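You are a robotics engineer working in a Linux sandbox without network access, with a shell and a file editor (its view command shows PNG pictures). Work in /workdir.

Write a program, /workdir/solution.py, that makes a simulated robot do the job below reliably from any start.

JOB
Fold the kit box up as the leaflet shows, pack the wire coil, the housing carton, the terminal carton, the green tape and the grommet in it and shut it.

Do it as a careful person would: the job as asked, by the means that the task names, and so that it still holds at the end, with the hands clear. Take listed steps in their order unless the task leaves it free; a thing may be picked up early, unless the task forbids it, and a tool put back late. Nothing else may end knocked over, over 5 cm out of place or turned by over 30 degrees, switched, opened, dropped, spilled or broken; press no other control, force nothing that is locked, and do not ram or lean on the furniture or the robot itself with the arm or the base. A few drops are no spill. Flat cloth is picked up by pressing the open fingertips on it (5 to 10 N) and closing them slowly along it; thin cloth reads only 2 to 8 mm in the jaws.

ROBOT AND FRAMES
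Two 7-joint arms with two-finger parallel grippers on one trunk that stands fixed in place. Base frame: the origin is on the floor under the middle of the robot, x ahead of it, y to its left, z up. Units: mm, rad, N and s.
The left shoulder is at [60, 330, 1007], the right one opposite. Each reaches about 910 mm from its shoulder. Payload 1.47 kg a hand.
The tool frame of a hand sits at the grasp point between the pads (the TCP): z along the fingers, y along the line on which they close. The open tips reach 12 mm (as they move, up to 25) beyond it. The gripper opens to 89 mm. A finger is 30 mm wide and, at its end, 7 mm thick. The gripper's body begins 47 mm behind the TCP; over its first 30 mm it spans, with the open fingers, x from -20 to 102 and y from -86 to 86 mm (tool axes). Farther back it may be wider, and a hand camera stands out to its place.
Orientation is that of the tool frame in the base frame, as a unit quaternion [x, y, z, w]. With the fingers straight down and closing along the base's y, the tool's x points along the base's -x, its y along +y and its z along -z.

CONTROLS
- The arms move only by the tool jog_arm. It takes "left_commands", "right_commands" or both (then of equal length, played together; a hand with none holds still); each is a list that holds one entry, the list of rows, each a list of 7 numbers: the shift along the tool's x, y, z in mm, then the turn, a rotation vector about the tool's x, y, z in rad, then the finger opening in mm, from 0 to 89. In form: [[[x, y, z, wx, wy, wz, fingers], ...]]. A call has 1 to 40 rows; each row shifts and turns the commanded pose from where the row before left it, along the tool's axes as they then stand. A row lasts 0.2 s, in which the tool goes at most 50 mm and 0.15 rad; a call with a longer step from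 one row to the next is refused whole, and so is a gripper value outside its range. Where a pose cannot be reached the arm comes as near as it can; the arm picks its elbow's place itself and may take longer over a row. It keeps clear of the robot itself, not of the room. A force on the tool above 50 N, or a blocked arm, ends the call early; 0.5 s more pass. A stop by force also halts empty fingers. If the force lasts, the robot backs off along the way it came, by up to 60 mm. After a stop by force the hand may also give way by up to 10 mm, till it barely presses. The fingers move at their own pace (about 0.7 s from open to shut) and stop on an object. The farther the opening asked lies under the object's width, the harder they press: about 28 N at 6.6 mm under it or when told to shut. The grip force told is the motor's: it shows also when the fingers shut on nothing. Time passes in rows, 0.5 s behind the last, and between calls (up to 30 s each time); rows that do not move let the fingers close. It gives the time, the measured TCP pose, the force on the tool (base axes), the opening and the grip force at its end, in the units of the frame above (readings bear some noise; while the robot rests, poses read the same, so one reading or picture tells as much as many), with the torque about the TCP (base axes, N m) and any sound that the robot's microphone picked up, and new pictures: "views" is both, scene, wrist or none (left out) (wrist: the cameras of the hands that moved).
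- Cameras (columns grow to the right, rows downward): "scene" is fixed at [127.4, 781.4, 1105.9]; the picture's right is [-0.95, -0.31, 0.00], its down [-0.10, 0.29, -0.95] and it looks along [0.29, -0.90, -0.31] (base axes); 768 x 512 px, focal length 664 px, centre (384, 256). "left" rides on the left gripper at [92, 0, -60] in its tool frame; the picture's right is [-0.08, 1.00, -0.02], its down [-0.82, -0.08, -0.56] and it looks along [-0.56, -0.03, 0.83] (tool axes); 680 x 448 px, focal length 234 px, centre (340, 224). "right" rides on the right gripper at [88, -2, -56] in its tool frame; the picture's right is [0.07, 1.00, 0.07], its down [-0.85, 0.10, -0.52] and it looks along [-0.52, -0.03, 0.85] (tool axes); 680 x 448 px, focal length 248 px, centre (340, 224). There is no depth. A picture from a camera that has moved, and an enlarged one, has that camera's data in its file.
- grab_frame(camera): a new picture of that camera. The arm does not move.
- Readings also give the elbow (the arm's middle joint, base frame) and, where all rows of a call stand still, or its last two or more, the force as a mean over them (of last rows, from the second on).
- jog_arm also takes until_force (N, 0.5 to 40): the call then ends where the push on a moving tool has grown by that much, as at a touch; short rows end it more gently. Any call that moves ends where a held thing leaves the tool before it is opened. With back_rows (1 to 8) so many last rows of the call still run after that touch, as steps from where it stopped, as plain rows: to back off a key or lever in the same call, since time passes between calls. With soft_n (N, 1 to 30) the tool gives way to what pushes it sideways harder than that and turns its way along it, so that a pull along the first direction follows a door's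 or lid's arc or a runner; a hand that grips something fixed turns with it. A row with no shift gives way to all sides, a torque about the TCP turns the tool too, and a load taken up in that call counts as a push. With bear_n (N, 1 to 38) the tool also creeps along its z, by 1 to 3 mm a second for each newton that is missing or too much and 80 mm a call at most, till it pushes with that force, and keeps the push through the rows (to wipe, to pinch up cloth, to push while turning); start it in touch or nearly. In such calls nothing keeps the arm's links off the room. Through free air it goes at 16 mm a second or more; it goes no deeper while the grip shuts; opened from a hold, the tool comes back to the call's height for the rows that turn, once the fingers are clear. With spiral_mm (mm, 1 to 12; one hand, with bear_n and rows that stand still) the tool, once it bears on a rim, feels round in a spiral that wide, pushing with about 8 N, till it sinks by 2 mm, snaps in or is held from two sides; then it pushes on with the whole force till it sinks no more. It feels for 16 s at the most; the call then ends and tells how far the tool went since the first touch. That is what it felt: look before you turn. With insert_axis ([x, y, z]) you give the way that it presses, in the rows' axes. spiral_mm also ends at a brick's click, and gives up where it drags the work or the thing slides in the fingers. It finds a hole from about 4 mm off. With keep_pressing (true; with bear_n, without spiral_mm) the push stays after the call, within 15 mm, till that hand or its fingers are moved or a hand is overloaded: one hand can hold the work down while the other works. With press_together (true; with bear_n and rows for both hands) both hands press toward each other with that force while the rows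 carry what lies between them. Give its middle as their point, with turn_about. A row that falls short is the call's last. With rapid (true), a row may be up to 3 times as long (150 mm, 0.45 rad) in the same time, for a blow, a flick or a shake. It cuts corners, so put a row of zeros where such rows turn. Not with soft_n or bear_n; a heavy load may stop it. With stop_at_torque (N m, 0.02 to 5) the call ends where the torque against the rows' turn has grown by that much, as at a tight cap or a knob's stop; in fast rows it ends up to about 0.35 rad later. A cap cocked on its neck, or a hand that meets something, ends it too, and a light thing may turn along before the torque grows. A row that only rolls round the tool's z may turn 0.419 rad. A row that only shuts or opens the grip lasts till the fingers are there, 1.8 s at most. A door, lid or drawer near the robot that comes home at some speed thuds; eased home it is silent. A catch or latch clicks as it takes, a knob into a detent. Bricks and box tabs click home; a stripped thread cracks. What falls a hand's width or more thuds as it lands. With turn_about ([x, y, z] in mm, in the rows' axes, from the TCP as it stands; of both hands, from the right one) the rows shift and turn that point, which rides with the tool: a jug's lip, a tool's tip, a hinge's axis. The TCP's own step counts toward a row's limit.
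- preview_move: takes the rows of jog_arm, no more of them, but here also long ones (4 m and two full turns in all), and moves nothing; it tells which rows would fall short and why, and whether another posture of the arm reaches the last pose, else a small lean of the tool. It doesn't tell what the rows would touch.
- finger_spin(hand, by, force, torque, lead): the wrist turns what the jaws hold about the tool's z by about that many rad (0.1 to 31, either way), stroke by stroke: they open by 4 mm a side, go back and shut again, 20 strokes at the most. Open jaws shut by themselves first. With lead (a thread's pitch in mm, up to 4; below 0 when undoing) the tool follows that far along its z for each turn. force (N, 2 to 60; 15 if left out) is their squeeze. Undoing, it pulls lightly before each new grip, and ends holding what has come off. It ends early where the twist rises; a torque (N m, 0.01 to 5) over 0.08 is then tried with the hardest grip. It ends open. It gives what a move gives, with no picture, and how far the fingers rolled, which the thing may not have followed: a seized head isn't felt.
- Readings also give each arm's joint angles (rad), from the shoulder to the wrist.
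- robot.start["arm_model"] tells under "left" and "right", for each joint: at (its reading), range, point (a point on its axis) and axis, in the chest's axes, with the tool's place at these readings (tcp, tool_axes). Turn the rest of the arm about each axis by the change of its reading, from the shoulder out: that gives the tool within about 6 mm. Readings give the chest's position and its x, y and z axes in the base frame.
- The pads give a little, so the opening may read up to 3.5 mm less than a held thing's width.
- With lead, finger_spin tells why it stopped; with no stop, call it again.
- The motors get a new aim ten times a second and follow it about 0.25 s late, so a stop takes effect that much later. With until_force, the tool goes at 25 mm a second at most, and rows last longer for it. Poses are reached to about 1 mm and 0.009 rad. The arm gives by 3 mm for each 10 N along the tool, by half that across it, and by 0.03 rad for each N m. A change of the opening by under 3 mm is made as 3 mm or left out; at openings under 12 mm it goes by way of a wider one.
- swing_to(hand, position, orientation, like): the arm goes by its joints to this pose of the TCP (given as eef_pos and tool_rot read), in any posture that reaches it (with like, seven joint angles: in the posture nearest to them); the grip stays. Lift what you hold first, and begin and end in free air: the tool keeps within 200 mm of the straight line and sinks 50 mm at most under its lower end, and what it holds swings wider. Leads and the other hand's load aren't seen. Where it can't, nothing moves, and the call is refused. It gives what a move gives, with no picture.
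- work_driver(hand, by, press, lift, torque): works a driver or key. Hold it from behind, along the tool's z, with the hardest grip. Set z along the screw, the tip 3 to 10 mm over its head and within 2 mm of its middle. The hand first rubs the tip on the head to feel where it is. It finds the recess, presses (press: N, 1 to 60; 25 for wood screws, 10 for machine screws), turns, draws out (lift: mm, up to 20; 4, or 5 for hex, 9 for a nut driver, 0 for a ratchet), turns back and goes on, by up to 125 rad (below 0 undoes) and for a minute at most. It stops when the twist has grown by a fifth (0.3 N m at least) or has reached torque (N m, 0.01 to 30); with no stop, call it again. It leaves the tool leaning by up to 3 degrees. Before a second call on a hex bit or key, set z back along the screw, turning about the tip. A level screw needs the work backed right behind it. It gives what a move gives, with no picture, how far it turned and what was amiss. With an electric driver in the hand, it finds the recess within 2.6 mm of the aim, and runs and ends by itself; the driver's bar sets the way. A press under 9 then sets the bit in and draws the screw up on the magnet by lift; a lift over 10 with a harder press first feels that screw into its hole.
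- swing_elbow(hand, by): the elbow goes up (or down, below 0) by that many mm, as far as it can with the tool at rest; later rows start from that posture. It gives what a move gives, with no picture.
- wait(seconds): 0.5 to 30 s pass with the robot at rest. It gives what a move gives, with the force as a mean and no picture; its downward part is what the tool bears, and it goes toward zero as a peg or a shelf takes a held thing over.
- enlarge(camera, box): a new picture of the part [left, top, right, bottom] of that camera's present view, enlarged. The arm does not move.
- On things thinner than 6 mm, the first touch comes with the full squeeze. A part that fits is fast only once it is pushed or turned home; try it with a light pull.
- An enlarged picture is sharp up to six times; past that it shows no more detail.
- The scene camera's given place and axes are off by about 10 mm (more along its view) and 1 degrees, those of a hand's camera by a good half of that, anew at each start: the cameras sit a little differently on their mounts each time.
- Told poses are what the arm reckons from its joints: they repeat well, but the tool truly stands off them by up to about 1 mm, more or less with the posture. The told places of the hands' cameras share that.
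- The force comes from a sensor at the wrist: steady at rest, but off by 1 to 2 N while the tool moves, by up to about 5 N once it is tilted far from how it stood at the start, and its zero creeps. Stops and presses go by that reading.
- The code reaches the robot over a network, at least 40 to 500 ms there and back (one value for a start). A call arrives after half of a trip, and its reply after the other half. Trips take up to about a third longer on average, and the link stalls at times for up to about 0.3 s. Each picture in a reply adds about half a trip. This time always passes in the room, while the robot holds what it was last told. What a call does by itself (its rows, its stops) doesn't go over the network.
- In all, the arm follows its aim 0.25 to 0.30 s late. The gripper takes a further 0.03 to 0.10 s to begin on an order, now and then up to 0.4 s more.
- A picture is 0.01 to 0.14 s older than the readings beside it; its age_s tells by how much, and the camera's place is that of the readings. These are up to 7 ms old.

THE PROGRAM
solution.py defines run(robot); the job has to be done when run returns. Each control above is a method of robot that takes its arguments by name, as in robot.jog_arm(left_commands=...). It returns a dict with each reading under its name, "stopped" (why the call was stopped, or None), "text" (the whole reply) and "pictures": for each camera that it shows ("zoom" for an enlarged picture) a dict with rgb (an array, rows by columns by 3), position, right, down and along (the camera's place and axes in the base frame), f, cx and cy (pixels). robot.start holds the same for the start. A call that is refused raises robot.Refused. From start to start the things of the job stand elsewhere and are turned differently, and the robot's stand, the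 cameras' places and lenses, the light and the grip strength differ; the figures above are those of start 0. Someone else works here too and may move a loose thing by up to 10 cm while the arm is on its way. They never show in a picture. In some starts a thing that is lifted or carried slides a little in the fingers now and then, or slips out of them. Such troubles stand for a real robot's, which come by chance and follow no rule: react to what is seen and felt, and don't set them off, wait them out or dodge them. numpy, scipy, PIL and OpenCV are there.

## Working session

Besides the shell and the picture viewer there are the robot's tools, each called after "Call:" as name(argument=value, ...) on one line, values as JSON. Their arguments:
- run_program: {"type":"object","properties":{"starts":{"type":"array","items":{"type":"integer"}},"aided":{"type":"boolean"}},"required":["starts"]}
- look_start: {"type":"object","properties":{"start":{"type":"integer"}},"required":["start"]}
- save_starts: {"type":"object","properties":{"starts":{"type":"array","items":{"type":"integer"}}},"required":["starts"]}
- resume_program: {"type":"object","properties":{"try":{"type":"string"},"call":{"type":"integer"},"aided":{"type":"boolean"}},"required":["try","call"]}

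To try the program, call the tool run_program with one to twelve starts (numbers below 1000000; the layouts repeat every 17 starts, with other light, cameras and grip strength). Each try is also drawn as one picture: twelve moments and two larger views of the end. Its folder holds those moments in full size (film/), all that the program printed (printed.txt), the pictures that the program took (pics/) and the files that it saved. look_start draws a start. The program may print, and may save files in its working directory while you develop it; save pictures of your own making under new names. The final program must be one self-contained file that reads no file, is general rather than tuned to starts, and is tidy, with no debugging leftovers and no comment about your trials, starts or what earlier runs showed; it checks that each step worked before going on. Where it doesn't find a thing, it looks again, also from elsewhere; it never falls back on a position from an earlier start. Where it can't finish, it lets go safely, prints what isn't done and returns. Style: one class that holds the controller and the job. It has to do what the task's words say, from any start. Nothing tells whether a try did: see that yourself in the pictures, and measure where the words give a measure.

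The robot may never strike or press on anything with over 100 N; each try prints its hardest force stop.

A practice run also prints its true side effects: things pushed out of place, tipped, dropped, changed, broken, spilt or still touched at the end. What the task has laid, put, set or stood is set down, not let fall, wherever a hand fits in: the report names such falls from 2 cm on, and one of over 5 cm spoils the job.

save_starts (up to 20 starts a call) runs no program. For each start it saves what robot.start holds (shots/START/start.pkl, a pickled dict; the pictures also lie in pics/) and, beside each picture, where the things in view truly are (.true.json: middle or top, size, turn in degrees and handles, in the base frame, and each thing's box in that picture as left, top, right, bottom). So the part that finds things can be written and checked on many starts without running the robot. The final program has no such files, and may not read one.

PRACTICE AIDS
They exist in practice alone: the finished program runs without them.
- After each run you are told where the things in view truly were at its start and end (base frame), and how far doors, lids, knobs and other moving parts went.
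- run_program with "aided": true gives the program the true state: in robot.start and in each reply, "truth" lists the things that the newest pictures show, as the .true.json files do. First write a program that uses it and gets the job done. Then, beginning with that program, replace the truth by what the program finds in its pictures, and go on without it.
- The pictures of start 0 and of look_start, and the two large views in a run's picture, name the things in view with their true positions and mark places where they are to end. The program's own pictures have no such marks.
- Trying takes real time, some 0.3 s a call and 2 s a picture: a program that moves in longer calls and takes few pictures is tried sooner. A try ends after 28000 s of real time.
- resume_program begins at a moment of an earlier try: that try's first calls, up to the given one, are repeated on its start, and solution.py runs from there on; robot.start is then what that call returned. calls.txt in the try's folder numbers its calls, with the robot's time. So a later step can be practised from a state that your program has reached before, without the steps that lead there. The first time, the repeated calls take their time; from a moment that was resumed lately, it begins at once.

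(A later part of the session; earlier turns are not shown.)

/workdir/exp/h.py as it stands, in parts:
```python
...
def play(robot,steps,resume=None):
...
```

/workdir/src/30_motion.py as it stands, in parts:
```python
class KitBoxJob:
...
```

```bash
cd /workdir && cat exp/h.py exp/r.py exp/rs.py; cat mk.sh; cat plan.py
```

```text
import pickle, traceback, time, os
np.set_printoptions(precision=1, suppress=True, linewidth=220)
SH={'left side':'LS','right side':'RS','left front ear':'lfe','right front ear':'rfe','left back ear':'lbe','right back ear':'rbe','front wall':'FW','wall top':'top','inner wall':'in','back wall':'BW','lid':'lid','lid flap':'flap','left lid wing':'lw','right lid wing':'rw'}
LOG=open('log.txt','w')
def log(*a): print(*a,file=LOG,flush=True)
class Spy:
    def __init__(s,r,n=0): s.r=r; s.n=n; s.start=r.start; s.Refused=r.Refused; s.T={}; s.live={}; s.ey=(0,0); s.fmax=0; s.take(r.start)
    def take(s,r):
        if 'truth' in r: s.live={t['name']:t for t in r['truth']}; s.T.update(s.live)
        if 'right_elbow' in r:
            s.ey=min(s.ey,(r['right_elbow'][1],s.n))
            for h in HANDS:
                if SIDE[h]*r[h+'_elbow'][1]>450 and s.n>3: log('   elbow',s.n,h,r[h+'_elbow'],np.array(r[h+'_joint angles']),r[h+'_eef_pos'])
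    def __getattr__(s,k):
        def f(**kw):
            s.kw=kw; s.n+=1; r=getattr(s.r,k)(**kw); s.take(r)
            if k=='swing_elbow': log('   swing_elbow',s.n,kw,r['text'][:150].replace('\n',' '),r[kw['hand']+'_elbow'],np.array(r[kw['hand']+'_joint angles']))
            if r.get('stopped') and 'changed by as much' not in r['text'] or r.get('heard'): log('   !',s.n,r.get('stopped'),r.get('heard'))
            return r
        return f
def boxpose(L):
    t=L['kit box']; A=[(0,0)]; C=[t['centre'][:2]]
    for k,a in [('left side',(-91.6,0)),('right side',(91.6,0)),('back wall',(0,96.6)),('front wall',(0,-96.6))]:
        if 'kit box '+k in L: A.append(a); C.append(L['kit box '+k]['pivot'][:2])
    for k in ('lid','lid flap','inner wall'):
        if 'kit box '+k in L:
            c=np.array(L['kit box '+k]['centre'][:2]); A.append((0,(c-C[0])@turn(Z,t['yaw'])[:2,1])); C.append(c)
    A=np.array(A,float); C=np.array(C); a=A-A.mean(0); c=C-C.mean(0)
    yaw=np.degrees(np.arctan2((a[:,0]*c[:,1]-a[:,1]*c[:,0]).sum(),(a*c).sum())) if len(A)>1 else t['yaw']
    return np.array([*(C.mean(0)-turn(Z,yaw)[:2,:2]@A.mean(0)),0]),yaw
def show(j,tag,h=None):
    S=j.robot; last=j.__dict__.setdefault('last',{}); ch={k:v['now'] for k,v in sorted(S.live.items()) if 'now' in v and abs(v['now']-last.get(k,0))>1.5}; last.update(ch); t=S.live.get('kit box'); b=''
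    if t:
        o,yaw=boxpose(S.live); e=np.array([*j.to_box(o)[:2],wrap(yaw+90-heading(j.frame[:,1]),180),t['tilt']])
        if abs(e-last.get('box',9)).max()>.9: last['box']=e; b='box %.1f %.1f %.1f'%tuple(e[:3])+(' T%d'%t['tilt'] if t['tilt'] else '')
    log('%d t%.0f'%(S.n,j.now['time_s']),tag,*((h[0],'(%.1f %.1f %.1f)'%tuple(j.tip(h)),'F(%.1f %.1f %.1f)'%tuple(j.force(h)@j.frame),'w%.1f/%.0f'%(j.width(h),j.now[h+'_grip_force'])) if h else ()),' '.join('%s %.0f'%(SH[k[8:]],v) for k,v in ch.items()),b)
import sys
VERBOSE=set('press release catch_edge fold_side fold_ear raise_front roll_inner_wall pinch_front raise_back fold_wing fold_flap pinch_card shut_lid tuck_flap'.split())
_note=KitBoxJob.note
def note(j,r):
    _note(j,r); f=sys._getframe(1); h=None
    while f and f.f_code.co_name in('move_both','try_move','move','touch','g'):
        if 'plans' in f.f_locals: h=j.lasthand=list(f.f_locals['plans'])[-1]
        f=f.f_back
    if f.f_code.co_name in('shut_lid','tuck_flap') and r.get('stopped'): log('    stop:',r['stopped'][:40])
    if f.f_code.co_name in VERBOSE: show(j,'    '+f.f_code.co_name,h or j.__dict__.get('lasthand'))
KitBoxJob.note=note
def trace(name,extra=None,when=None):
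    f=getattr(KitBoxJob,name)
    def g(j,*a,**k):
        r=f(j,*a,**k); h=a[0] if a and isinstance(a[0],str) and a[0] in HANDS else None
        if when and not when(*a): return r
        show(j,'  '+name+' '+' '.join(x for x in a if isinstance(x,str) and x not in HANDS)+(' '+str(extra(j,r,*a,**k)) if extra else ''),h); return r
    setattr(KitBoxJob,name,g)
def parterr(j,n):
    t=j.robot.T.get(n); s=j.parts.get(n)
    return s and '%s %s d%.1f'%(j.to_box(s.middle)[:2].round(),np.array(s.size).round(),s.doubt)+(' err %s z%.0f %s'%(((s.middle-t['centre'])@j.frame)[:2],t['centre'][2]-j.origin[2],'T%d'%t['tilt'] if t.get('tilt') else '') if t else '')
trace('fit_outline',lambda j,r,*a,**k:'%.2f'%r[0])
trace('inspect',lambda j,r,n:parterr(j,n)); trace('seek'); trace('drag')
trace('take',lambda j,r,h,n,g:'%s room%.0f w%.1f'%(r,g.room,g.width)); trace('set_down',lambda j,r,h,tcp,*a:'%s dz%.1f'%(r,j.tcp(h)[2]-tcp[2])); trace('transfer',lambda j,r,h,n,*a:'%s %s'%(r,parterr(j,n)))
trace('work_pose',lambda j,r:'%s %.0f -> %s %.0f strain %.0f'%(j.origin,heading(j.frame[:,1])-90,r[0],heading(r[1][:,1])-90,j.strain(r[0][None],r[1])[0]))
trace('survey',lambda j,r:'dz %.1f '%(j.origin[2]-j.robot.T.get('kit box',{}).get('foot_top_z',[0])[0])+' | '.join(parterr(j,n) or '-' for n in PARTS))
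trace('wait',lambda j,r,h,*a:'%.2f %.2f %.2f'%tuple(r),lambda h,s=0:s>.6)
_mb=KitBoxJob.move_both
def move_both(j,plans,*a,**k):
    r=_mb(j,plans,*a,**k)
    if not r and 'arm fell short' in j.now['stopped']: log('   ! short',j.robot.n,j.now['stopped'],j.now['text'].split('time_s')[0][:200].replace('\n',' '))
    return r
KitBoxJob.move_both=move_both
VIEWS=[]
_photo=KitBoxJob.photo
def photo(j,h):
    v=_photo(j,h); VIEWS.append(dict({k:x for k,x in v.items() if k!='clear'},n=j.robot.n,truth=dict(j.robot.live),origin=j.origin.copy(),frame=j.frame.copy(),outline=tuple(j.outline))); return v
KitBoxJob.photo=photo
def play(robot,steps,resume=None):
    S=Spy(robot)
    if resume:
        j=KitBoxJob.__new__(KitBoxJob); d=pickle.load(open(resume,'rb')); S.n=d.pop('n'); S.T=dict(d.pop('T'),**S.T); j.__dict__.update(d,robot=S,outline=Outline(*d['outline']),parts={k:Sighting(*v) for k,v in d['parts'].items()}); j.note(robot.start)
    else: j=KitBoxJob(S)
    done=[]
    try:
        for s in steps:
            (getattr(j,s) if isinstance(s,str) else lambda:s(j))(); name=s if isinstance(s,str) else s.__name__
            show(j,'== '+name); done.append('%s:%d'%(name,S.n))
            pickle.dump(dict(j.__dict__,robot=None,outline=tuple(j.outline),n=S.n,T=S.T,parts={k:tuple(v) for k,v in j.parts.items()},now={k:v for k,v in j.now.items() if k!='pictures'}),open('state_%s.pkl'%name,'wb'))
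    except Exception as e:
        log(traceback.format_exc()); print('FAILED',S.n,repr(e)[:200],[f.name for f in traceback.extract_tb(e.__traceback__)][1:])
        log(j.now.get('text','').split('time_s')[0], [l for l in j.now.get('text','').split('\n') if 'short' in l or 'reach' in l])
        for h in HANDS: show(j,'fail',h); log(j.joints(h))
    pickle.dump(VIEWS,open('views.pkl','wb')); print(*done,'elbow %.0f@%d'%S.ey); return j
ALL=['survey','lay_out','fold_sides','fold_front','fold_back','fold_lid','pack','shut','let_go']
def run(robot):
    j=play(robot,ALL); j.wait('left',20)
def run(robot):
    j=play(robot,['pack'],resume='/workdir/runs/071_start96/state_fold_lid.pkl')
#!/bin/bash
cat /workdir/src/*.py "$@" > /workdir/solution.py; python3 -m py_compile /workdir/solution.py
from dev import *
def draw(j,poses=(),pts=()):
    im=np.zeros(GRID.shape[:2]+(3,),np.uint8); im[j.inland>0]=(60,110,90); im[(j.room<120)&(j.inland>0)]=(90,110,60); im[j.room<0]=(200,60,60)
    for h in HANDS: r=j.reach(h,GRID); im[(abs(r-REACH)<3)|(abs(r-370)<3)]=(90,90,200)
    for (o,f),c in zip([(j.origin,j.frame),*poses],[(170,130,80),(255,255,255)]):
        d=flat_distance((GRID-o)@f); im[(d<0)&(d>-7)]=c
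    im[j.part_distance(GRID)<0]=(255,255,0)
    for p in pts: im[np.linalg.norm((GRID-p)[...,:2],axis=-1)<10]=(255,0,255)
    return cv2.resize(im[:20:-1,::-1][:,30:-30].copy(),None,fx=2,fy=2,interpolation=0)
```

```bash
cd /workdir && cat runs/073_start1000/printed.txt; ls runs/073_start1000/pics | tr '\n' ' '; tail -120 runs/073_start1000/calls.txt | awk '{printf "%s %s %s; ", $1,$2,$4}'
```

```text
000_left.json 000_left.png 000_right.json 000_right.png 000_scene.json 000_scene.png 005_left.json 005_left.png 007_right.json 007_right.png 011_left.json 011_left.png 013_right.json 013_right.png 024_left.json 024_left.png 028_left.json 028_left.png 036_right.json 036_right.png 040_right.json 040_right.png 046_right.json 046_right.png 059_right.json 059_right.png 062_right.json 062_right.png 084_right.json 084_right.png 107_right.json 107_right.png 152_right.json 152_right.png 198_right.json 198_right.png 201_right.json 201_right.png 215_right.json 215_right.png 220_left.json 220_left.png 236_right.json 236_right.png 239_right.json 239_right.png 253_right.json 253_right.png 256_right.json 256_right.png 268_right.json 268_right.png 271_right.json 271_right.png 274_right.json 274_right.png 287_right.json 287_right.png 291_left.json 291_left.png 305_left.json 305_left.png 308_left.json 308_left.png 320_left.json 320_left.png 323_left.json 323_left.png 326_left.json 326_left.png 329_left.json 329_left.png 332_left.json 332_left.png 336_right.json 336_right.png 339_right.json 339_right.png 198 488.1 wait; 199 488.3 grab_frame; 200 491.2 jog_arm; 201 493.6 jog_arm; 202 495.1 jog_arm; 203 496.5 jog_arm; 204 500.0 jog_arm; 205 501.0 jog_arm; 206 504.1 jog_arm; 207 505.9 jog_arm; 208 507.3 jog_arm; 209 508.8 jog_arm; 210 511.0 jog_arm; 211 512.2 wait; 212 512.4 grab_frame; 213 514.8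 jog_arm; 214 516.1 wait; 215 516.2 grab_frame; 216 518.6 jog_arm; 217 520.9 jog_arm; 218 522.7 jog_arm; 219 525.3 jog_arm; 220 527.6 jog_arm; 221 528.6 jog_arm; 222 529.9 jog_arm; 223 532.2 jog_arm; 224 534.6 jog_arm; 225 535.8 wait; 226 536.0 grab_frame; 227 538.6 jog_arm; 228 539.8 wait; 229 540.0 grab_frame; 230 542.1 jog_arm; 231 543.3 wait; 232 543.5 grab_frame; 233 546.0 jog_arm; 234 548.4 jog_arm; 235 550.1 jog_arm; 236 552.7 jog_arm; 237 553.7 jog_arm; 238 556.8 jog_arm; 239 558.7 jog_arm; 240 560.0 jog_arm; 241 561.6 jog_arm; 242 564.3 jog_arm; 243 565.5 wait; 244 565.7 grab_frame; 245 568.5 jog_arm; 246 570.7 jog_arm; 247 571.9 wait; 248 572.1 grab_frame; 249 575.3 jog_arm; 250 577.6 jog_arm; 251 579.0 jog_arm; 252 580.4 jog_arm; 253 582.5 jog_arm; 254 583.8 jog_arm; 255 586.9 jog_arm; 256 588.7 jog_arm; 257 590.0 jog_arm; 258 591.5 jog_arm; 259 595.7 jog_arm; 260 596.8 wait; 261 597.1 grab_frame; 262 601.0 jog_arm; 263 602.2 wait; 264 602.4 grab_frame; 265 605.1 jog_arm; 266 607.5 jog_arm; 267 609.0 jog_arm; 268 610.3 jog_arm; 269 615.2 jog_arm; 270 616.4 jog_arm; 271 617.8 jog_arm; 272 619.3 jog_arm; 273 621.7 jog_arm; 274 622.9 wait; 275 623.1 grab_frame; 276 627.0 jog_arm; 277 628.2 wait; 278 628.4 grab_frame; 279 630.6 jog_arm; 280 632.0 wait; 281 632.2 grab_frame; 282 634.6 jog_arm; 283 635.8 wait; 284 636.0 grab_frame; 285 638.7 jog_arm; 286 639.9 wait; 287 640.1 grab_frame; 288 642.6 jog_arm; 289 645.4 jog_arm; 290 646.6 wait; 291 646.8 grab_frame; 292 648.6 jog_arm; 293 649.8 wait; 294 650.0 grab_frame; 295 654.4 jog_arm; 296 656.5 jog_arm; 297 659.6 jog_arm; 298 667.4 jog_arm; 299 676.1 wait; 300 678.6 jog_arm; 301 682.8 jog_arm; 302 685.9 jog_arm; 303 687.6 jog_arm; 304 689.4 jog_arm; 305 690.5 jog_arm; 306 692.6 jog_arm; 307 693.6 jog_arm; 308 697.5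 jog_arm; 309 704.2 wait; 310 706.2 jog_arm; 311 711.9 wait; 312 714.7 jog_arm; 313 716.5 wait; 314 718.2 jog_arm; 315 719.7 jog_arm; 316 720.9 jog_arm; 317 724.6 jog_arm; 
```

```bash
cd /workdir && python3 -c "
from PIL import Image
fs=['305_left','308_left','320_left','323_left']
ims=[Image.open(f'runs/073_start1000/pics/{f}.png') for f in fs]
W,H=ims[0].size
S=Image.new('RGB',(2*W,2*H))
for i,m in enumerate(ims): S.paste(m,((i%2)*W,(i//2)*H))
S.save('/tmp/a.png')
"; ./mk.sh exp/h.py exp/r.py
```

```text
(no output)
```

View /tmp/a.png

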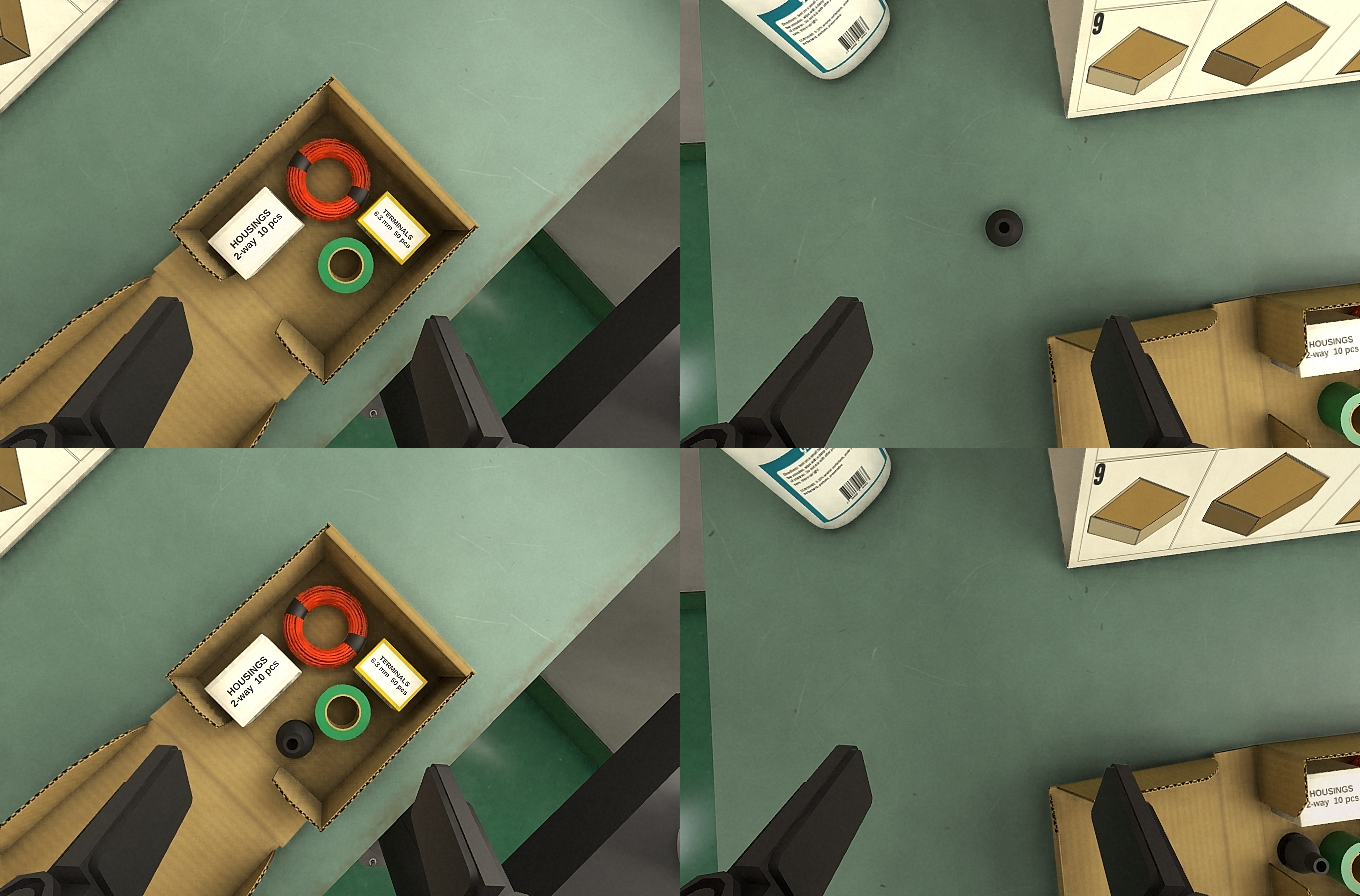

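```bash
cd /workdir && sed -i "s/pinch_card shut_lid tuck_flap'.split/pinch_card shut_lid tuck_flap take set_down'.split/" exp/h.py && sed -i "s/'%s room%.0f w%.1f'%(r,g.room,g.width)/'%s room%.0f w%.1f fits%d'%(r,g.room,g.width,g.fits)/" exp/h.py && cat > exp/r2.py <<'E'
_pp=KitBoxJob.pack_part
N=[0]
def pp(j,h,n):
    N[0]+=1
    if N[0]>7: raise RuntimeError('enough')
    return _pp(j,h,n)
KitBoxJob.pack_part=pp
def run(robot):
    j=play(robot,ALL[:-2])
E
./mk.sh exp/h.py exp/r2.py
```

```text
(no output)
```

Call:
run_program(starts=[1000,1001], aided=true)

```text
start 1000: the program crashed; ended at 0 s after 0 calls; force stops 0; side effects: none; picture: runs/074_start1000/film.png
truly, at the start (base frame, mm): kit box middle [519.0, -129.0, 737.0], turned 11.0 degrees; wire coil middle [743.0, -302.0, 744.0]; kit box inside top [518.0, -128.0, 739.0], turned 11.0 degrees; housing carton middle [486.0, 390.0, 751.0], turned -69.0 degrees; terminal carton middle [545.0, -482.0, 749.0], turned -146.0 degrees; green tape middle [391.0, -397.0, 746.0], turned 91.0 degrees; grommet middle [602.0, 238.0, 749.0], turned 69.0 degrees; kit box lid middle [472.0, 105.0, 737.0], turned to 0.0 degrees (shut 90.0, open 0.0); kit box right lid wing middle [576.0, 130.0, 737.0], turned to 0.0 degrees (shut 90.0, open 0.0); kit box back wall middle [495.0, -9.0, 737.0], turned to -0.0 degrees (shut 90.0, open 0.0); kit box lid flap middle [450.0, 216.0, 737.0], turned to 0.0 degrees (shut 90.0, open 0.0); kit box left lid wing middle [366.0, 88.0, 737.0], turned to 0.0 degrees (shut 90.0, open 0.0); kit box right back ear middle [610.0, 13.0, 737.0], turned to 0.0 degrees (shut 90.0, open 0.0); kit box left back ear middle [380.0, -33.0, 737.0], turned to 0.0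 degrees (shut 90.0, open 0.0); kit box left front ear middle [428.0, -272.0, 737.0], turned to -0.0 degrees (shut 90.0, open 0.0); kit box left side middle [404.0, -152.0, 737.0], turned to 0.0 degrees (shut 90.0, open 0.0)
truly, at the end (base frame, mm): kit box middle [519.0, -129.0, 737.0], turned 11.0 degrees; wire coil middle [743.0, -302.0, 744.0]; kit box inside top [518.0, -128.0, 739.0], turned 11.0 degrees; housing carton middle [486.0, 390.0, 751.0], turned -69.0 degrees; terminal carton middle [545.0, -482.0, 749.0], turned -146.0 degrees; green tape middle [391.0, -397.0, 746.0], turned 91.0 degrees; grommet middle [602.0, 238.0, 749.0], turned 69.0 degrees; kit box lid middle [472.0, 105.0, 737.0], turned to 0.0 degrees (shut 90.0, open 0.0); kit box right lid wing middle [576.0, 130.0, 737.0], turned to 0.0 degrees (shut 90.0, open 0.0); kit box back wall middle [495.0, -9.0, 737.0], turned to -0.0 degrees (shut 90.0, open 0.0); kit box lid flap middle [450.0, 216.0, 737.0], turned to 0.0 degrees (shut 90.0, open 0.0); kit box left lid wing middle [366.0, 88.0, 737.0], turned to 0.0 degrees (shut 90.0, open 0.0); kit box right back ear middle [610.0, 13.0, 737.0], turned to 0.0 degrees (shut 90.0, open 0.0); kit box left back ear middle [380.0, -33.0, 737.0], turned to 0.0 degrees (shut 90.0, open 0.0); kit box left front ear middle [428.0, -272.0, 737.0], turned to -0.0 degrees (shut 90.0, open 0.0); kit box left side middle [404.0, -152.0, 737.0], turned to 0.0 degrees (shut 90.0, open 0.0)
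truly, parts that move: kit box lid turns from 90 (shut) to 0 (open) degrees: 0 at the start, 0 to 0 on the way, 0 at the end; kit box right lid wing turns from 90 (shut) to 0 (open) degrees: 0 at the start, 0 to 0 on the way, 0 at the end; kit box back wall turns from 90 (shut) to 0 (open) degrees: -0 at the start, -0 to -0 on the way, -0 at the end; kit box lid flap turns from 90 (shut) to 0 (open) degrees: 0 at the start, 0 to 0 on the way, 0 at the end; kit box left lid wing turns from 90 (shut) to 0 (open) degrees: 0 at the start, 0 to 0 on the way, 0 at the end; kit box right back ear turns from 90 (shut) to 0 (open) degrees: 0 at the start, 0 to 0 on the way, 0 at the end; kit box left back ear turns from 90 (shut) to 0 (open) degrees: 0 at the start, 0 to 0 on the way, 0 at the end; kit box left front ear turns from 90 (shut) to 0 (open) degrees: -0 at the start, -0 to -0 on the way, -0 at the end
Traceback (most recent call last):
  File "solution.py", line 1468, in run
    j=play(robot,ALL[:-2])
                 ^^^
NameError: name 'ALL' is not defined. Did you mean: 'all'?

start 1001: the program crashed; ended at 0 s after 0 calls; force stops 0; side effects: none; picture: runs/074_start1001/film.png
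truly, at the start (base frame, mm): kit box middle [511.0, -156.0, 747.0], turned -6.0 degrees; wire coil middle [481.0, -417.0, 754.0]; kit box inside top [511.0, -154.0, 748.0], turned -6.0 degrees; housing carton middle [499.0, 319.0, 761.0], turned -54.0 degrees; terminal carton middle [474.0, -532.0, 759.0], turned 135.0 degrees; green tape middle [725.0, -414.0, 755.0], turned 110.0 degrees; grommet middle [379.0, 48.0, 759.0], turned -92.0 degrees; kit box inner wall middle [492.0, -334.0, 747.0], turned to 0.0 degrees (shut 90.0, open 0.0); kit box wall top middle [495.0, -306.0, 747.0], turned to -0.0 degrees (shut 90.0, open 0.0); kit box left lid wing middle [430.0, 97.0, 747.0], turned to 0.0 degrees (shut 90.0, open 0.0); kit box left back ear middle [408.0, -22.0, 747.0], turned to 0.0 degrees (shut 90.0, open 0.0); kit box front wall middle [498.0, -277.0, 747.0], turned to -0.0 degrees (shut 90.0, open 0.0); kit box left front ear middle [382.0, -265.0, 747.0], turned to -0.0 degrees (shut 90.0, open 0.0); kit box right front ear middle [615.0, -290.0, 747.0], turned to -0.0 degrees (shut 90.0, open 0.0); kit box lid middle [536.0, 82.0, 747.0], turned to 0.0 degrees (shut 90.0, open 0.0); kit box back wall middle [524.0, -34.0, 747.0], turned to -0.0 degrees (shut 90.0, open 0.0)
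truly, at the end (base frame, mm): kit box middle [511.0, -156.0, 747.0], turned -6.0 degrees; wire coil middle [481.0, -417.0, 754.0]; kit box inside top [511.0, -154.0, 748.0], turned -6.0 degrees; housing carton middle [499.0, 319.0, 761.0], turned -54.0 degrees; terminal carton middle [474.0, -532.0, 759.0], turned 135.0 degrees; green tape middle [725.0, -414.0, 755.0], turned 110.0 degrees; grommet middle [379.0, 48.0, 759.0], turned -92.0 degrees; kit box inner wall middle [492.0, -334.0, 747.0], turned to 0.0 degrees (shut 90.0, open 0.0); kit box wall top middle [495.0, -306.0, 747.0], turned to -0.0 degrees (shut 90.0, open 0.0); kit box left lid wing middle [430.0, 97.0, 747.0], turned to 0.0 degrees (shut 90.0, open 0.0); kit box left back ear middle [408.0, -22.0, 747.0], turned to 0.0 degrees (shut 90.0, open 0.0); kit box front wall middle [498.0, -277.0, 747.0], turned to -0.0 degrees (shut 90.0, open 0.0); kit box left front ear middle [382.0, -265.0, 747.0], turned to -0.0 degrees (shut 90.0, open 0.0); kit box right front ear middle [615.0, -290.0, 747.0], turned to -0.0 degrees (shut 90.0, open 0.0); kit box lid middle [536.0, 82.0, 747.0], turned to 0.0 degrees (shut 90.0, open 0.0); kit box back wall middle [524.0, -34.0, 747.0], turned to -0.0 degrees (shut 90.0, open 0.0)
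truly, parts that move: kit box inner wall turns from 90 (shut) to 0 (open) degrees: 0 at the start, 0 to 0 on the way, 0 at the end; kit box wall top turns from 90 (shut) to 0 (open) degrees: -0 at the start, -0 to -0 on the way, -0 at the end; kit box left lid wing turns from 90 (shut) to 0 (open) degrees: 0 at the start, 0 to 0 on the way, 0 at the end; kit box left back ear turns from 90 (shut) to 0 (open) degrees: 0 at the start, 0 to 0 on the way, 0 at the end; kit box front wall turns from 90 (shut) to 0 (open) degrees: -0 at the start, -0 to -0 on the way, -0 at the end; kit box left front ear turns from 90 (shut) to 0 (open) degrees: -0 at the start, -0 to -0 on the way, -0 at the end; kit box right front ear turns from 90 (shut) to 0 (open) degrees: -0 at the start, -0 to -0 on the way, -0 at the end; kit box lid turns from 90 (shut) to 0 (open) degrees: 0 at the start, 0 to 0 on the way, 0 at the end
Traceback (most recent call last):
  File "solution.py", line 1468, in run
    j=play(robot,ALL[:-2])
                 ^^^
NameError: name 'ALL' is not defined. Did you mean: 'all'?
```

```bash
cd /workdir && ./mk.sh exp/h.py exp/r.py exp/r2.py
```

```text
(no output)
```

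Call:
run_program(starts=[1000,1001], aided=true)

```text
start 1000: the program ran to its end; ended at 613 s after 260 calls; force stops 0; side effects: none; picture: runs/075_start1000/film.png
truly, at the start (base frame, mm): kit box middle [519.0, -129.0, 737.0], turned 11.0 degrees; wire coil middle [743.0, -302.0, 744.0]; kit box inside top [518.0, -128.0, 739.0], turned 11.0 degrees; housing carton middle [486.0, 390.0, 751.0], turned -69.0 degrees; terminal carton middle [545.0, -482.0, 749.0], turned -146.0 degrees; green tape middle [391.0, -397.0, 746.0], turned 91.0 degrees; grommet middle [602.0, 238.0, 749.0], turned 69.0 degrees; kit box lid middle [472.0, 105.0, 737.0], turned to 0.0 degrees (shut 90.0, open 0.0); kit box right lid wing middle [576.0, 130.0, 737.0], turned to 0.0 degrees (shut 90.0, open 0.0); kit box back wall middle [495.0, -9.0, 737.0], turned to -0.0 degrees (shut 90.0, open 0.0); kit box lid flap middle [450.0, 216.0, 737.0], turned to 0.0 degrees (shut 90.0, open 0.0); kit box left lid wing middle [366.0, 88.0, 737.0], turned to 0.0 degrees (shut 90.0, open 0.0); kit box right back ear middle [610.0, 13.0, 737.0], turned to 0.0 degrees (shut 90.0, open 0.0); kit box left back ear middle [380.0, -33.0, 737.0], turned to 0.0 degrees (shut 90.0, open 0.0); kit box left front ear middle [428.0, -272.0, 737.0], turned to -0.0 degrees (shut 90.0, open 0.0); kit box left side middle [404.0, -152.0, 737.0], turned to 0.0 degrees (shut 90.0, open 0.0)
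truly, at the end (base frame, mm): kit box middle [491.0, -116.0, 737.0], turned 3.0 degrees; wire coil middle [529.0, -152.0, 747.0]; kit box inside top [491.0, -114.0, 739.0], turned 3.0 degrees; housing carton middle [531.0, -65.0, 754.0], turned -87.0 degrees; terminal carton middle [449.0, -165.0, 752.0], turned -176.0 degrees; green tape middle [453.0, -107.0, 749.0], turned 170.0 degrees; grommet middle [464.0, -52.0, 752.0], turned -27.0 degrees; kit box left side middle [400.0, -121.0, 763.0], turned to 90.7 degrees (shut 90.0, open 0.0); kit box left back ear middle [423.0, -25.0, 762.0], turned to 87.1 degrees (shut 90.0, open 0.0); kit box wall top middle [497.0, -209.0, 788.0], turned to 90.8 degrees (shut 90.0, open 0.0); kit box back wall middle [484.0, 6.0, 741.0], turned to 9.3 degrees (shut 90.0, open 0.0); kit box inner wall middle [497.0, -205.0, 763.0], turned to 88.4 degrees (shut 90.0, open 0.0); kit box right back ear middle [549.0, -17.0, 762.0], turned to 86.4 degrees (shut 90.0, open 0.0); kit box front wall middle [497.0, -212.0, 763.0], turned to 89.5 degrees (shut 90.0, open 0.0); kit box right side middle [583.0, -110.0, 763.0], turned to 90.5 degrees (shut 90.0, open 0.0); kit box left lid wing middle [390.0, 117.0, 778.0], turned to 88.4 degrees (shut 90.0, open 0.0)
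truly, parts that move: kit box lid turns from 90 (shut) to 0 (open) degrees: 0 at the start, -2 to 11 on the way, -1.3 at the end; kit box right lid wing turns from 90 (shut) to 0 (open) degrees: 0 at the start, 0 to 148.5 on the way, 88.4 at the end; kit box back wall turns from 90 (shut) to 0 (open) degrees: -0 at the start, -0 to 9.3 on the way, 9.3 at the end; kit box lid flap turns from 90 (shut) to 0 (open) degrees: 0 at the start, -29.7 to 131.8 on the way, 77.8 at the end; kit box left lid wing turns from 90 (shut) to 0 (open) degrees: 0 at the start, 0 to 148.5 on the way, 88.4 at the end; kit box right back ear turns from 90 (shut) to 0 (open) degrees: 0 at the start, -38.3 to 154 on the way, 86.4 at the end; kit box left back ear turns from 90 (shut) to 0 (open) degrees: 0 at the start, -40.9 to 154.6 on the way, 87.1 at the end; kit box left front ear turns from 90 (shut) to 0 (open) degrees: -0 at the start, -41 to 152.4 on the way, 89.6 at the end
survey:32 lay_out:45 fold_sides:77 fold_front:116 fold_back:140 fold_lid:160 pack:260 elbow -464@0

start 1001: the program ran to its end; ended at 684 s after 300 calls; force stops 0; side effects: none; picture: runs/075_start1001/film.png
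truly, at the start (base frame, mm): kit box middle [511.0, -156.0, 747.0], turned -6.0 degrees; wire coil middle [481.0, -417.0, 754.0]; kit box inside top [511.0, -154.0, 748.0], turned -6.0 degrees; housing carton middle [499.0, 319.0, 761.0], turned -54.0 degrees; terminal carton middle [474.0, -532.0, 759.0], turned 135.0 degrees; green tape middle [725.0, -414.0, 755.0], turned 110.0 degrees; grommet middle [379.0, 48.0, 759.0], turned -92.0 degrees; kit box inner wall middle [492.0, -334.0, 747.0], turned to 0.0 degrees (shut 90.0, open 0.0); kit box wall top middle [495.0, -306.0, 747.0], turned to -0.0 degrees (shut 90.0, open 0.0); kit box left lid wing middle [430.0, 97.0, 747.0], turned to 0.0 degrees (shut 90.0, open 0.0); kit box left back ear middle [408.0, -22.0, 747.0], turned to 0.0 degrees (shut 90.0, open 0.0); kit box front wall middle [498.0, -277.0, 747.0], turned to -0.0 degrees (shut 90.0, open 0.0); kit box left front ear middle [382.0, -265.0, 747.0], turned to -0.0 degrees (shut 90.0, open 0.0); kit box right front ear middle [615.0, -290.0, 747.0], turned to -0.0 degrees (shut 90.0, open 0.0); kit box lid middle [536.0, 82.0, 747.0], turned to 0.0 degrees (shut 90.0, open 0.0); kit box back wall middle [524.0, -34.0, 747.0], turned to -0.0 degrees (shut 90.0, open 0.0)
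truly, at the end (base frame, mm): kit box middle [476.0, -118.0, 747.0], turned 2.0 degrees; wire coil middle [514.0, -153.0, 757.0]; kit box inside top [476.0, -116.0, 748.0], turned 2.0 degrees; housing carton middle [518.0, -69.0, 764.0], turned 93.0 degrees; terminal carton middle [434.0, -168.0, 762.0], turned -178.0 degrees; green tape middle [435.0, -109.0, 758.0], turned 54.0 degrees; grommet middle [451.0, -55.0, 762.0], turned 175.0 degrees; kit box left side middle [384.0, -122.0, 773.0], turned to 89.5 degrees (shut 90.0, open 0.0); kit box left back ear middle [409.0, -26.0, 773.0], turned to 86.9 degrees (shut 90.0, open 0.0); kit box wall top middle [479.0, -211.0, 798.0], turned to 90.6 degrees (shut 90.0, open 0.0); kit box left front ear middle [417.0, -214.0, 773.0], turned to 89.6 degrees (shut 90.0, open 0.0); kit box back wall middle [471.0, 4.0, 751.0], turned to 9.2 degrees (shut 90.0, open 0.0); kit box right back ear middle [535.0, -20.0, 773.0], turned to 85.8 degrees (shut 90.0, open 0.0); kit box inner wall middle [479.0, -208.0, 773.0], turned to 88.6 degrees (shut 90.0, open 0.0); kit box front wall middle [480.0, -215.0, 773.0], turned to 89.4 degrees (shut 90.0, open 0.0); kit box right side middle [567.0, -114.0, 773.0], turned to 89.9 degrees (shut 90.0, open 0.0)
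truly, parts that move: kit box inner wall turns from 90 (shut) to 0 (open) degrees: 0 at the start, 0 to 108.9 on the way, 88.6 at the end; kit box wall top turns from 90 (shut) to 0 (open) degrees: -0 at the start, -0 to 97.3 on the way, 90.6 at the end; kit box left lid wing turns from 90 (shut) to 0 (open) degrees: 0 at the start, -0.3 to 147.1 on the way, 87.5 at the end; kit box left back ear turns from 90 (shut) to 0 (open) degrees: 0 at the start, -32.5 to 154.6 on the way, 86.9 at the end; kit box front wall turns from 90 (shut) to 0 (open) degrees: -0 at the start, -0 to 90.5 on the way, 89.4 at the end; kit box left front ear turns from 90 (shut) to 0 (open) degrees: -0 at the start, -32.6 to 152.9 on the way, 89.6 at the end; kit box right front ear turns from 90 (shut) to 0 (open) degrees: -0 at the start, -37 to 151 on the way, 89.6 at the end; kit box lid turns from 90 (shut) to 0 (open) degrees: 0 at the start, -1.6 to 10.8 on the way, -1.4 at the end
survey:32 lay_out:68 fold_sides:101 fold_front:140 fold_back:164 fold_lid:184 pack:300 elbow -423@273
```

```bash
cd /workdir && echo 1000; sed -n '/== fold_lid/,$p' runs/075_start1000/log.txt | grep -v fit_outline | cut -c1-150 | tail -70; echo; echo 1001; grep -E "^[0-9]+ t[0-9]+   (take|transfer|inspect)|==|!" runs/075_start1001/log.txt | cut -c1-150
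```

```text
1000
165 t430     take r (209.5 -195.7 4.0) F(0.2 0.1 -0.4) w50.0/0  
166 t431     take r (209.5 -195.7 2.0) F(0.2 0.2 -0.5) w15.5/5  
167 t433     take r (209.5 -195.7 2.0) F(0.3 0.2 -0.4) w14.1/12  
167 t433   take wire coil [-31.2   3.2  26.9] room8 w17.7 fits1 r (209.5 -195.7 2.0) F(0.3 0.2 -0.4) w14.1/12  
168 t436     set_down r (15.0 -16.6 71.9) F(0.0 0.1 -0.7) w14.1/12  
169 t437     set_down r (15.4 -15.9 67.2) F(-0.5 0.1 -0.9) w14.1/12  
170 t440     set_down r (15.2 -15.7 10.8) F(-0.1 -0.2 -0.8) w14.1/12  
171 t442     set_down r (15.6 -16.5 4.9) F(-0.3 0.0 -0.3) w14.1/12  
171 t442   set_down  True dz-0.0 r (15.6 -16.5 4.9) F(-0.3 0.0 -0.3) w14.1/12  
173 t445   transfer wire coil True [ 38. -38.] [85. 81.] d0.2 err [2.7 0.5] z11  r (15.0 -16.1 70.7) F(0.2 0.3 -0.7) w40.0/0  
176 t448   inspect wire coil [ 35. -38.] [87. 84.] d0.4 err [-0.1  0. ] z11   
180 t455   inspect housing carton [ 26. 505.] [73. 50.] d0.3 err [ 0.3 -0.2] z15   
182 t461     take l (27.0 505.2 10.3) F(-0.4 -0.5 0.7) w69.9/0  
183 t462     take l (26.9 505.2 6.2) F(-0.4 -0.4 0.9) w49.6/8  
184 t463     take l (27.0 505.1 6.2) F(-0.3 -0.4 0.9) w49.2/18  
184 t463   take housing carton [ 0.   0.  28.7] room14 w50.3 fits1 l (27.0 505.1 6.2) F(-0.3 -0.4 0.9) w49.2/18  
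185 t469     set_down l (42.0 48.0 117.4) F(-0.3 -0.5 0.2) w49.2/18 BW 9 
186 t471     set_down l (42.8 47.1 70.1) F(-0.4 -0.5 0.5) w49.2/18  
187 t474     set_down l (43.4 47.2 14.0) F(-0.2 -0.6 0.5) w49.2/17  
188 t476     set_down l (43.4 47.2 9.0) F(-0.2 -0.4 1.1) w49.2/18  
188 t476   set_down  True dz0.3 l (43.4 47.2 9.0) F(-0.2 -0.4 1.1) w49.2/18  
190 t479   transfer housing carton True [44. 47.] [73. 50.] d0.3 err [ 0.8 -0.9] z18  l (43.2 47.7 74.8) F(-0.2 -0.3 0.4) w57.4/0  
195 t488   inspect housing carton [43. 48.] [74. 51.] d0.5 err [0.1 0.2] z18   
198 t493   inspect terminal carton [  31. -368.] [63. 43.] d0.1 err [-0.4  0.8] z13   
200 t499     take r (30.7 -368.0 8.7) F(-0.1 0.1 -0.3) w62.9/0  
201 t500     take r (30.5 -368.1 5.5) F(-0.1 -0.1 -0.2) w40.7/4  
202 t502     take r (30.5 -368.1 5.5) F(-0.2 0.1 -0.3) w40.3/12  
202 t502   take terminal carton [ 0.   0.  29.6] room13 w43.1 fits1 r (30.5 -368.1 5.5) F(-0.2 0.1 -0.3) w40.3/12  
203 t505     set_down r (-44.8 -47.0 75.1) F(-0.7 0.5 -1.2) w40.3/12  
204 t506     set_down r (-44.5 -47.1 70.1) F(0.2 -0.0 -1.0) w40.3/12  
205 t509     set_down r (-44.5 -47.6 13.2) F(-0.1 -0.3 -1.1) w40.3/12  
206 t511     set_down r (-44.5 -47.2 8.5) F(0.0 0.0 -0.7) w40.3/12  
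206 t511   set_down  True dz-0.2 r (-44.5 -47.2 8.5) F(0.0 0.0 -0.7) w40.3/12  
208 t514   transfer terminal carton True [-45. -48.] [63. 43.] d0.1 err [ 0.3 -1.1] z16  r (-45.1 -47.8 74.4) F(-0.1 0.2 -0.3) w47.7/0  
211 t518   inspect terminal carton [-45. -46.] [64. 45.] d0.5 err [-0.2  0.8] z16   
214 t522   inspect green tape [-116. -276.] [59. 55.] d0.8 err [ 1.1 -0.4] z10   
216 t526     take r (-116.1 -275.9 6.9) F(-0.2 -0.1 -0.5) w74.7/0  
217 t528     take r (-116.0 -275.8 2.4) F(-0.1 0.0 -0.3) w53.3/18  
217 t528   take green tape [ 0.  0. 25.] room14 w55.3 fits1 r (-116.0 -275.8 2.4) F(-0.1 0.0 -0.3) w53.3/18  
218 t532     set_down r (-37.7 11.5 73.1) F(-0.5 -0.2 -0.4) w53.3/18  
219 t532     set_down r (-37.5 11.6 68.6) F(0.2 -0.1 -0.5) w53.3/18  
220 t536     set_down r (-38.1 11.0 12.0) F(0.1 0.3 -0.6) w53.3/19  
221 t538     set_down r (-38.0 11.3 5.4) F(-0.3 0.1 -0.2) w53.3/18  
221 t538   set_down  True dz-0.1 r (-38.0 11.3 5.4) F(-0.3 0.1 -0.2) w53.3/18  
223 t541   transfer green tape True [-38.  11.] [59. 55.] d0.8 err [0.8 0.3] z13  r (-37.9 10.8 71.5) F(0.2 -0.0 -0.7) w61.0/0  
226 t544   inspect green tape [-39.  10.] [56. 54.] d0.4 err [-0.2 -0.9] z13   
230 t552   inspect grommet [132. 346.] [38. 38.] d0.3 err [ 0.7 -0.1] z13   
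232 t558     take l (133.1 346.9 9.2) F(-0.8 -0.5 0.9) w58.1/0  
233 t559     take l (132.5 346.8 7.3) F(-1.0 -0.6 1.0) w38.1/9  
234 t561     take l (132.4 346.8 7.3) F(-0.9 -0.6 1.0) w37.7/16  
234 t561   take grommet [ 8.   1.5 29.6] room9 w38.1 fits0 l (132.4 346.8 7.3) F(-0.9 -0.6 1.0) w37.7/16  
235 t563     set_down l (190.5 370.3 116.9) F(-0.8 -0.6 0.7) w37.7/18  
236 t565     set_down l (190.9 370.4 68.6) F(-0.6 -0.8 1.1) w37.7/17  
237 t568     set_down l (190.5 370.0 12.4) F(-0.8 -0.5 0.7) w37.7/17  
238 t570     set_down l (190.1 370.1 7.6) F(-0.7 -0.9 1.6) w37.7/17  
238 t570   set_down  True dz0.5 l (190.1 370.1 7.6) F(-0.7 -0.9 1.6) w37.7/17  
240 t572   transfer grommet True [191. 370.] [38. 38.] d0.3 err [ 0.9 -1.1] z13  l (191.2 369.9 72.8) F(-0.9 -0.5 0.6) w45.5/0  
246 t582   inspect grommet [190. 371.] [38. 38.] d0.3 err [-0.3 -0.2] z13   
248 t587     take l (190.8 370.4 4.3) F(-0.8 -0.7 0.8) w58.1/0  
249 t589     take l (190.8 370.4 1.9) F(-1.3 -0.7 2.9) w37.7/9  
250 t590     take l (190.9 370.3 2.0) F(-1.1 -0.5 3.2) w37.4/16  
250 t590   take grommet [ 0.   0.  25.9] room9 w38.1 fits1 l (190.9 370.3 2.0) F(-1.1 -0.5 3.2) w37.4/16  
251 t595     set_down l (-23.1 65.6 114.8) F(-0.4 -0.5 0.7) w37.4/16  
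252 t596     set_down l (-23.7 64.4 67.2) F(-0.7 -0.8 0.9) w37.4/16  
253 t599     set_down l (-23.8 64.9 10.2) F(-0.7 -0.9 0.8) w37.4/16  
254 t601     set_down l (-23.6 64.7 5.1) F(-0.9 -0.8 1.1) w37.4/16  
254 t601   set_down  True dz0.3 l (-23.6 64.7 5.1) F(-0.9 -0.8 1.1) w37.4/16  
256 t604   transfer grommet True [-22.  64.] [38. 38.] d0.3 err [ 1.7 -1.7] z16  l (-23.5 65.1 70.5) F(-0.8 -0.9 0.8) w45.5/0  
260 t613   inspect grommet [-23.  64.] [35. 33.] d0.8 err [ 0.2 -1.5] z16   
260 t613 == pack  

1001
32 t66 == survey  
35 t71   inspect grommet [-152.  189.] [42. 42.] d0.3 err [-0.3  0.1] z13   
38 t78   take grommet [ 0.   0.  25.7] room14 w41.7 fits1 l (-152.1 189.1 3.2) F(-0.0 0.2 0.8) w42.8/16  
44 t90   transfer grommet True [-138.  535.] [42. 42.] d0.3 err [1.  0.1] z13  l (-138.1 534.6 69.2) F(0.4 0.0 0.1) w50.8/0  
   ! short 54 the right arm fell short by 8 mm 
   ! short 64 the right arm fell short by 8 mm 
68 t141 == lay_out  
   ! short 85 the left arm fell short by 23 mm 
101 t222 == fold_sides  
   ! short 102 the left arm fell short by 18 mm 
   ! 127 stopped in row 3 (right hand): the held thing left the tool; the commanded pose is now the measured one None
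   ! 139 None click, click
   ! short 140 the right arm fell short by 18 mm 
140 t311 == fold_front  
   ! short 141 the left arm fell short by 19 mm 
164 t380 == fold_back  
184 t459 == fold_lid  
187 t463   inspect wire coil [  -6. -299.] [77. 74.] d0.3 err [-0.6  1.1] z8   
191 t471   take wire coil [ 6.1 28.1 26.8] room26 w16.2 fits1 r (-0.1 -271.1 2.0) F(0.4 -0.3 -0.2) w12.8/16  
197 t483   transfer wire coil True [ 38. -38.] [77. 74.] d0.3 err [ 0.9 -1.5] z11  r (18.6 -17.8 69.9) F(0.3 -0.0 -0.1) w38.4/0  
200 t487   inspect wire coil [ 36. -37.] [79. 75.] d0.1 err [-1.2 -0.6] z11   
204 t493   inspect housing carton [ 38. 434.] [66. 46.] d0.3 err [-1.2 -0.7] z15   
210 t504   take housing carton None room12 w45.7 fits1 l (38.2 434.4 4.8) F(0.2 0.1 0.3) w31.6/0  
212 t507   transfer housing carton False [ 38. 434.] [66. 46.] d0.3 err [88.8 27. ] z15  l (38.2 434.8 70.8) F(0.2 -0.0 0.1) w39.6/0  
221 t522   inspect housing carton [-49. 406.] [66. 46.] d0.4 err [ 0.1 -0.9] z15   
225 t533   take housing carton [-4.3  6.7 33. ] room11 w46.4 fits0 l (-49.4 406.6 11.7) F(0.5 -0.3 0.7) w43.6/17  
231 t544   transfer housing carton True [ 47. 440.] [66. 46.] d0.4 err [-0. -1.] z15  l (46.9 441.0 77.8) F(0.3 -0.0 0.7) w51.6/0  
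237 t556   inspect housing carton [ 46. 440.] [66. 46.] d0.3 err [-0.7 -1.3] z15   
241 t566   take housing carton [ 0.   0.  29.4] room14 w45.7 fits1 l (45.1 440.3 5.6) F(0.3 -0.0 0.2) w43.6/17  
248 t584   transfer housing carton True [44. 47.] [66. 46.] d0.3 err [-1.6 -0.2] z18  l (45.6 46.7 73.9) F(0.2 -0.1 0.1) w51.6/0  
252 t592   inspect housing carton [44. 46.] [67. 46.] d0.3 err [-1.1 -0.7] z18   
255 t596   inspect terminal carton [ -16. -414.] [68. 46.] d0.5 err [0.  0.9] z13   
259 t604   take terminal carton [ 0.   0.  29.3] room6 w46.5 fits1 r (-16.9 -414.1 6.4) F(-0.0 -0.5 0.1) w43.6/16  
265 t617   transfer terminal carton True [-45. -48.] [68. 46.] d0.5 err [-1.8  1.5] z16  r (-44.4 -47.9 75.8) F(0.1 -0.3 -0.3) w52.0/0  box 0.2 -0.9 0
268 t620   inspect terminal carton [-44. -49.] [69. 47.] d0.7 err [-0.4  0.2] z16   
271 t624   inspect green tape [ 237. -306.] [55. 55.] d0.1 err [-0.8  0.2] z9   
274 t634   take green tape [ 0.  0. 25.] room5 w54.9 fits1 r (237.3 -304.6 2.8) F(0.1 -0.3 0.2) w52.8/19  
280 t646   transfer green tape True [-38.  11.] [55. 55.] d0.1 err [1.3 0.5] z12  r (-38.0 9.7 71.8) F(0.1 -0.3 -0.2) w61.2/0  
283 t650   inspect green tape [-40.  10.] [56. 55.] d0.4 err [-0.2 -0.6] z12   
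287 t656   inspect grommet [-25. 509.] [43. 43.] d0.4 err [ 0.7 -0.1] z13   
290 t663   take grommet [ 0.   0.  25.6] room14 w42.5 fits1 l (-24.8 508.9 2.3) F(0.3 -0.0 -0.1) w42.4/14  
296 t676   transfer grommet True [-22.  64.] [43. 43.] d0.4 err [-0.9  0.2] z16  l (-21.8 64.3 76.0) F(0.4 -0.0 -0.1) w50.4/0  
300 t684   inspect grommet [-21.  65.] [40. 38.] d0.3 err [-0.   1.3] z16   
300 t684 == pack  
```

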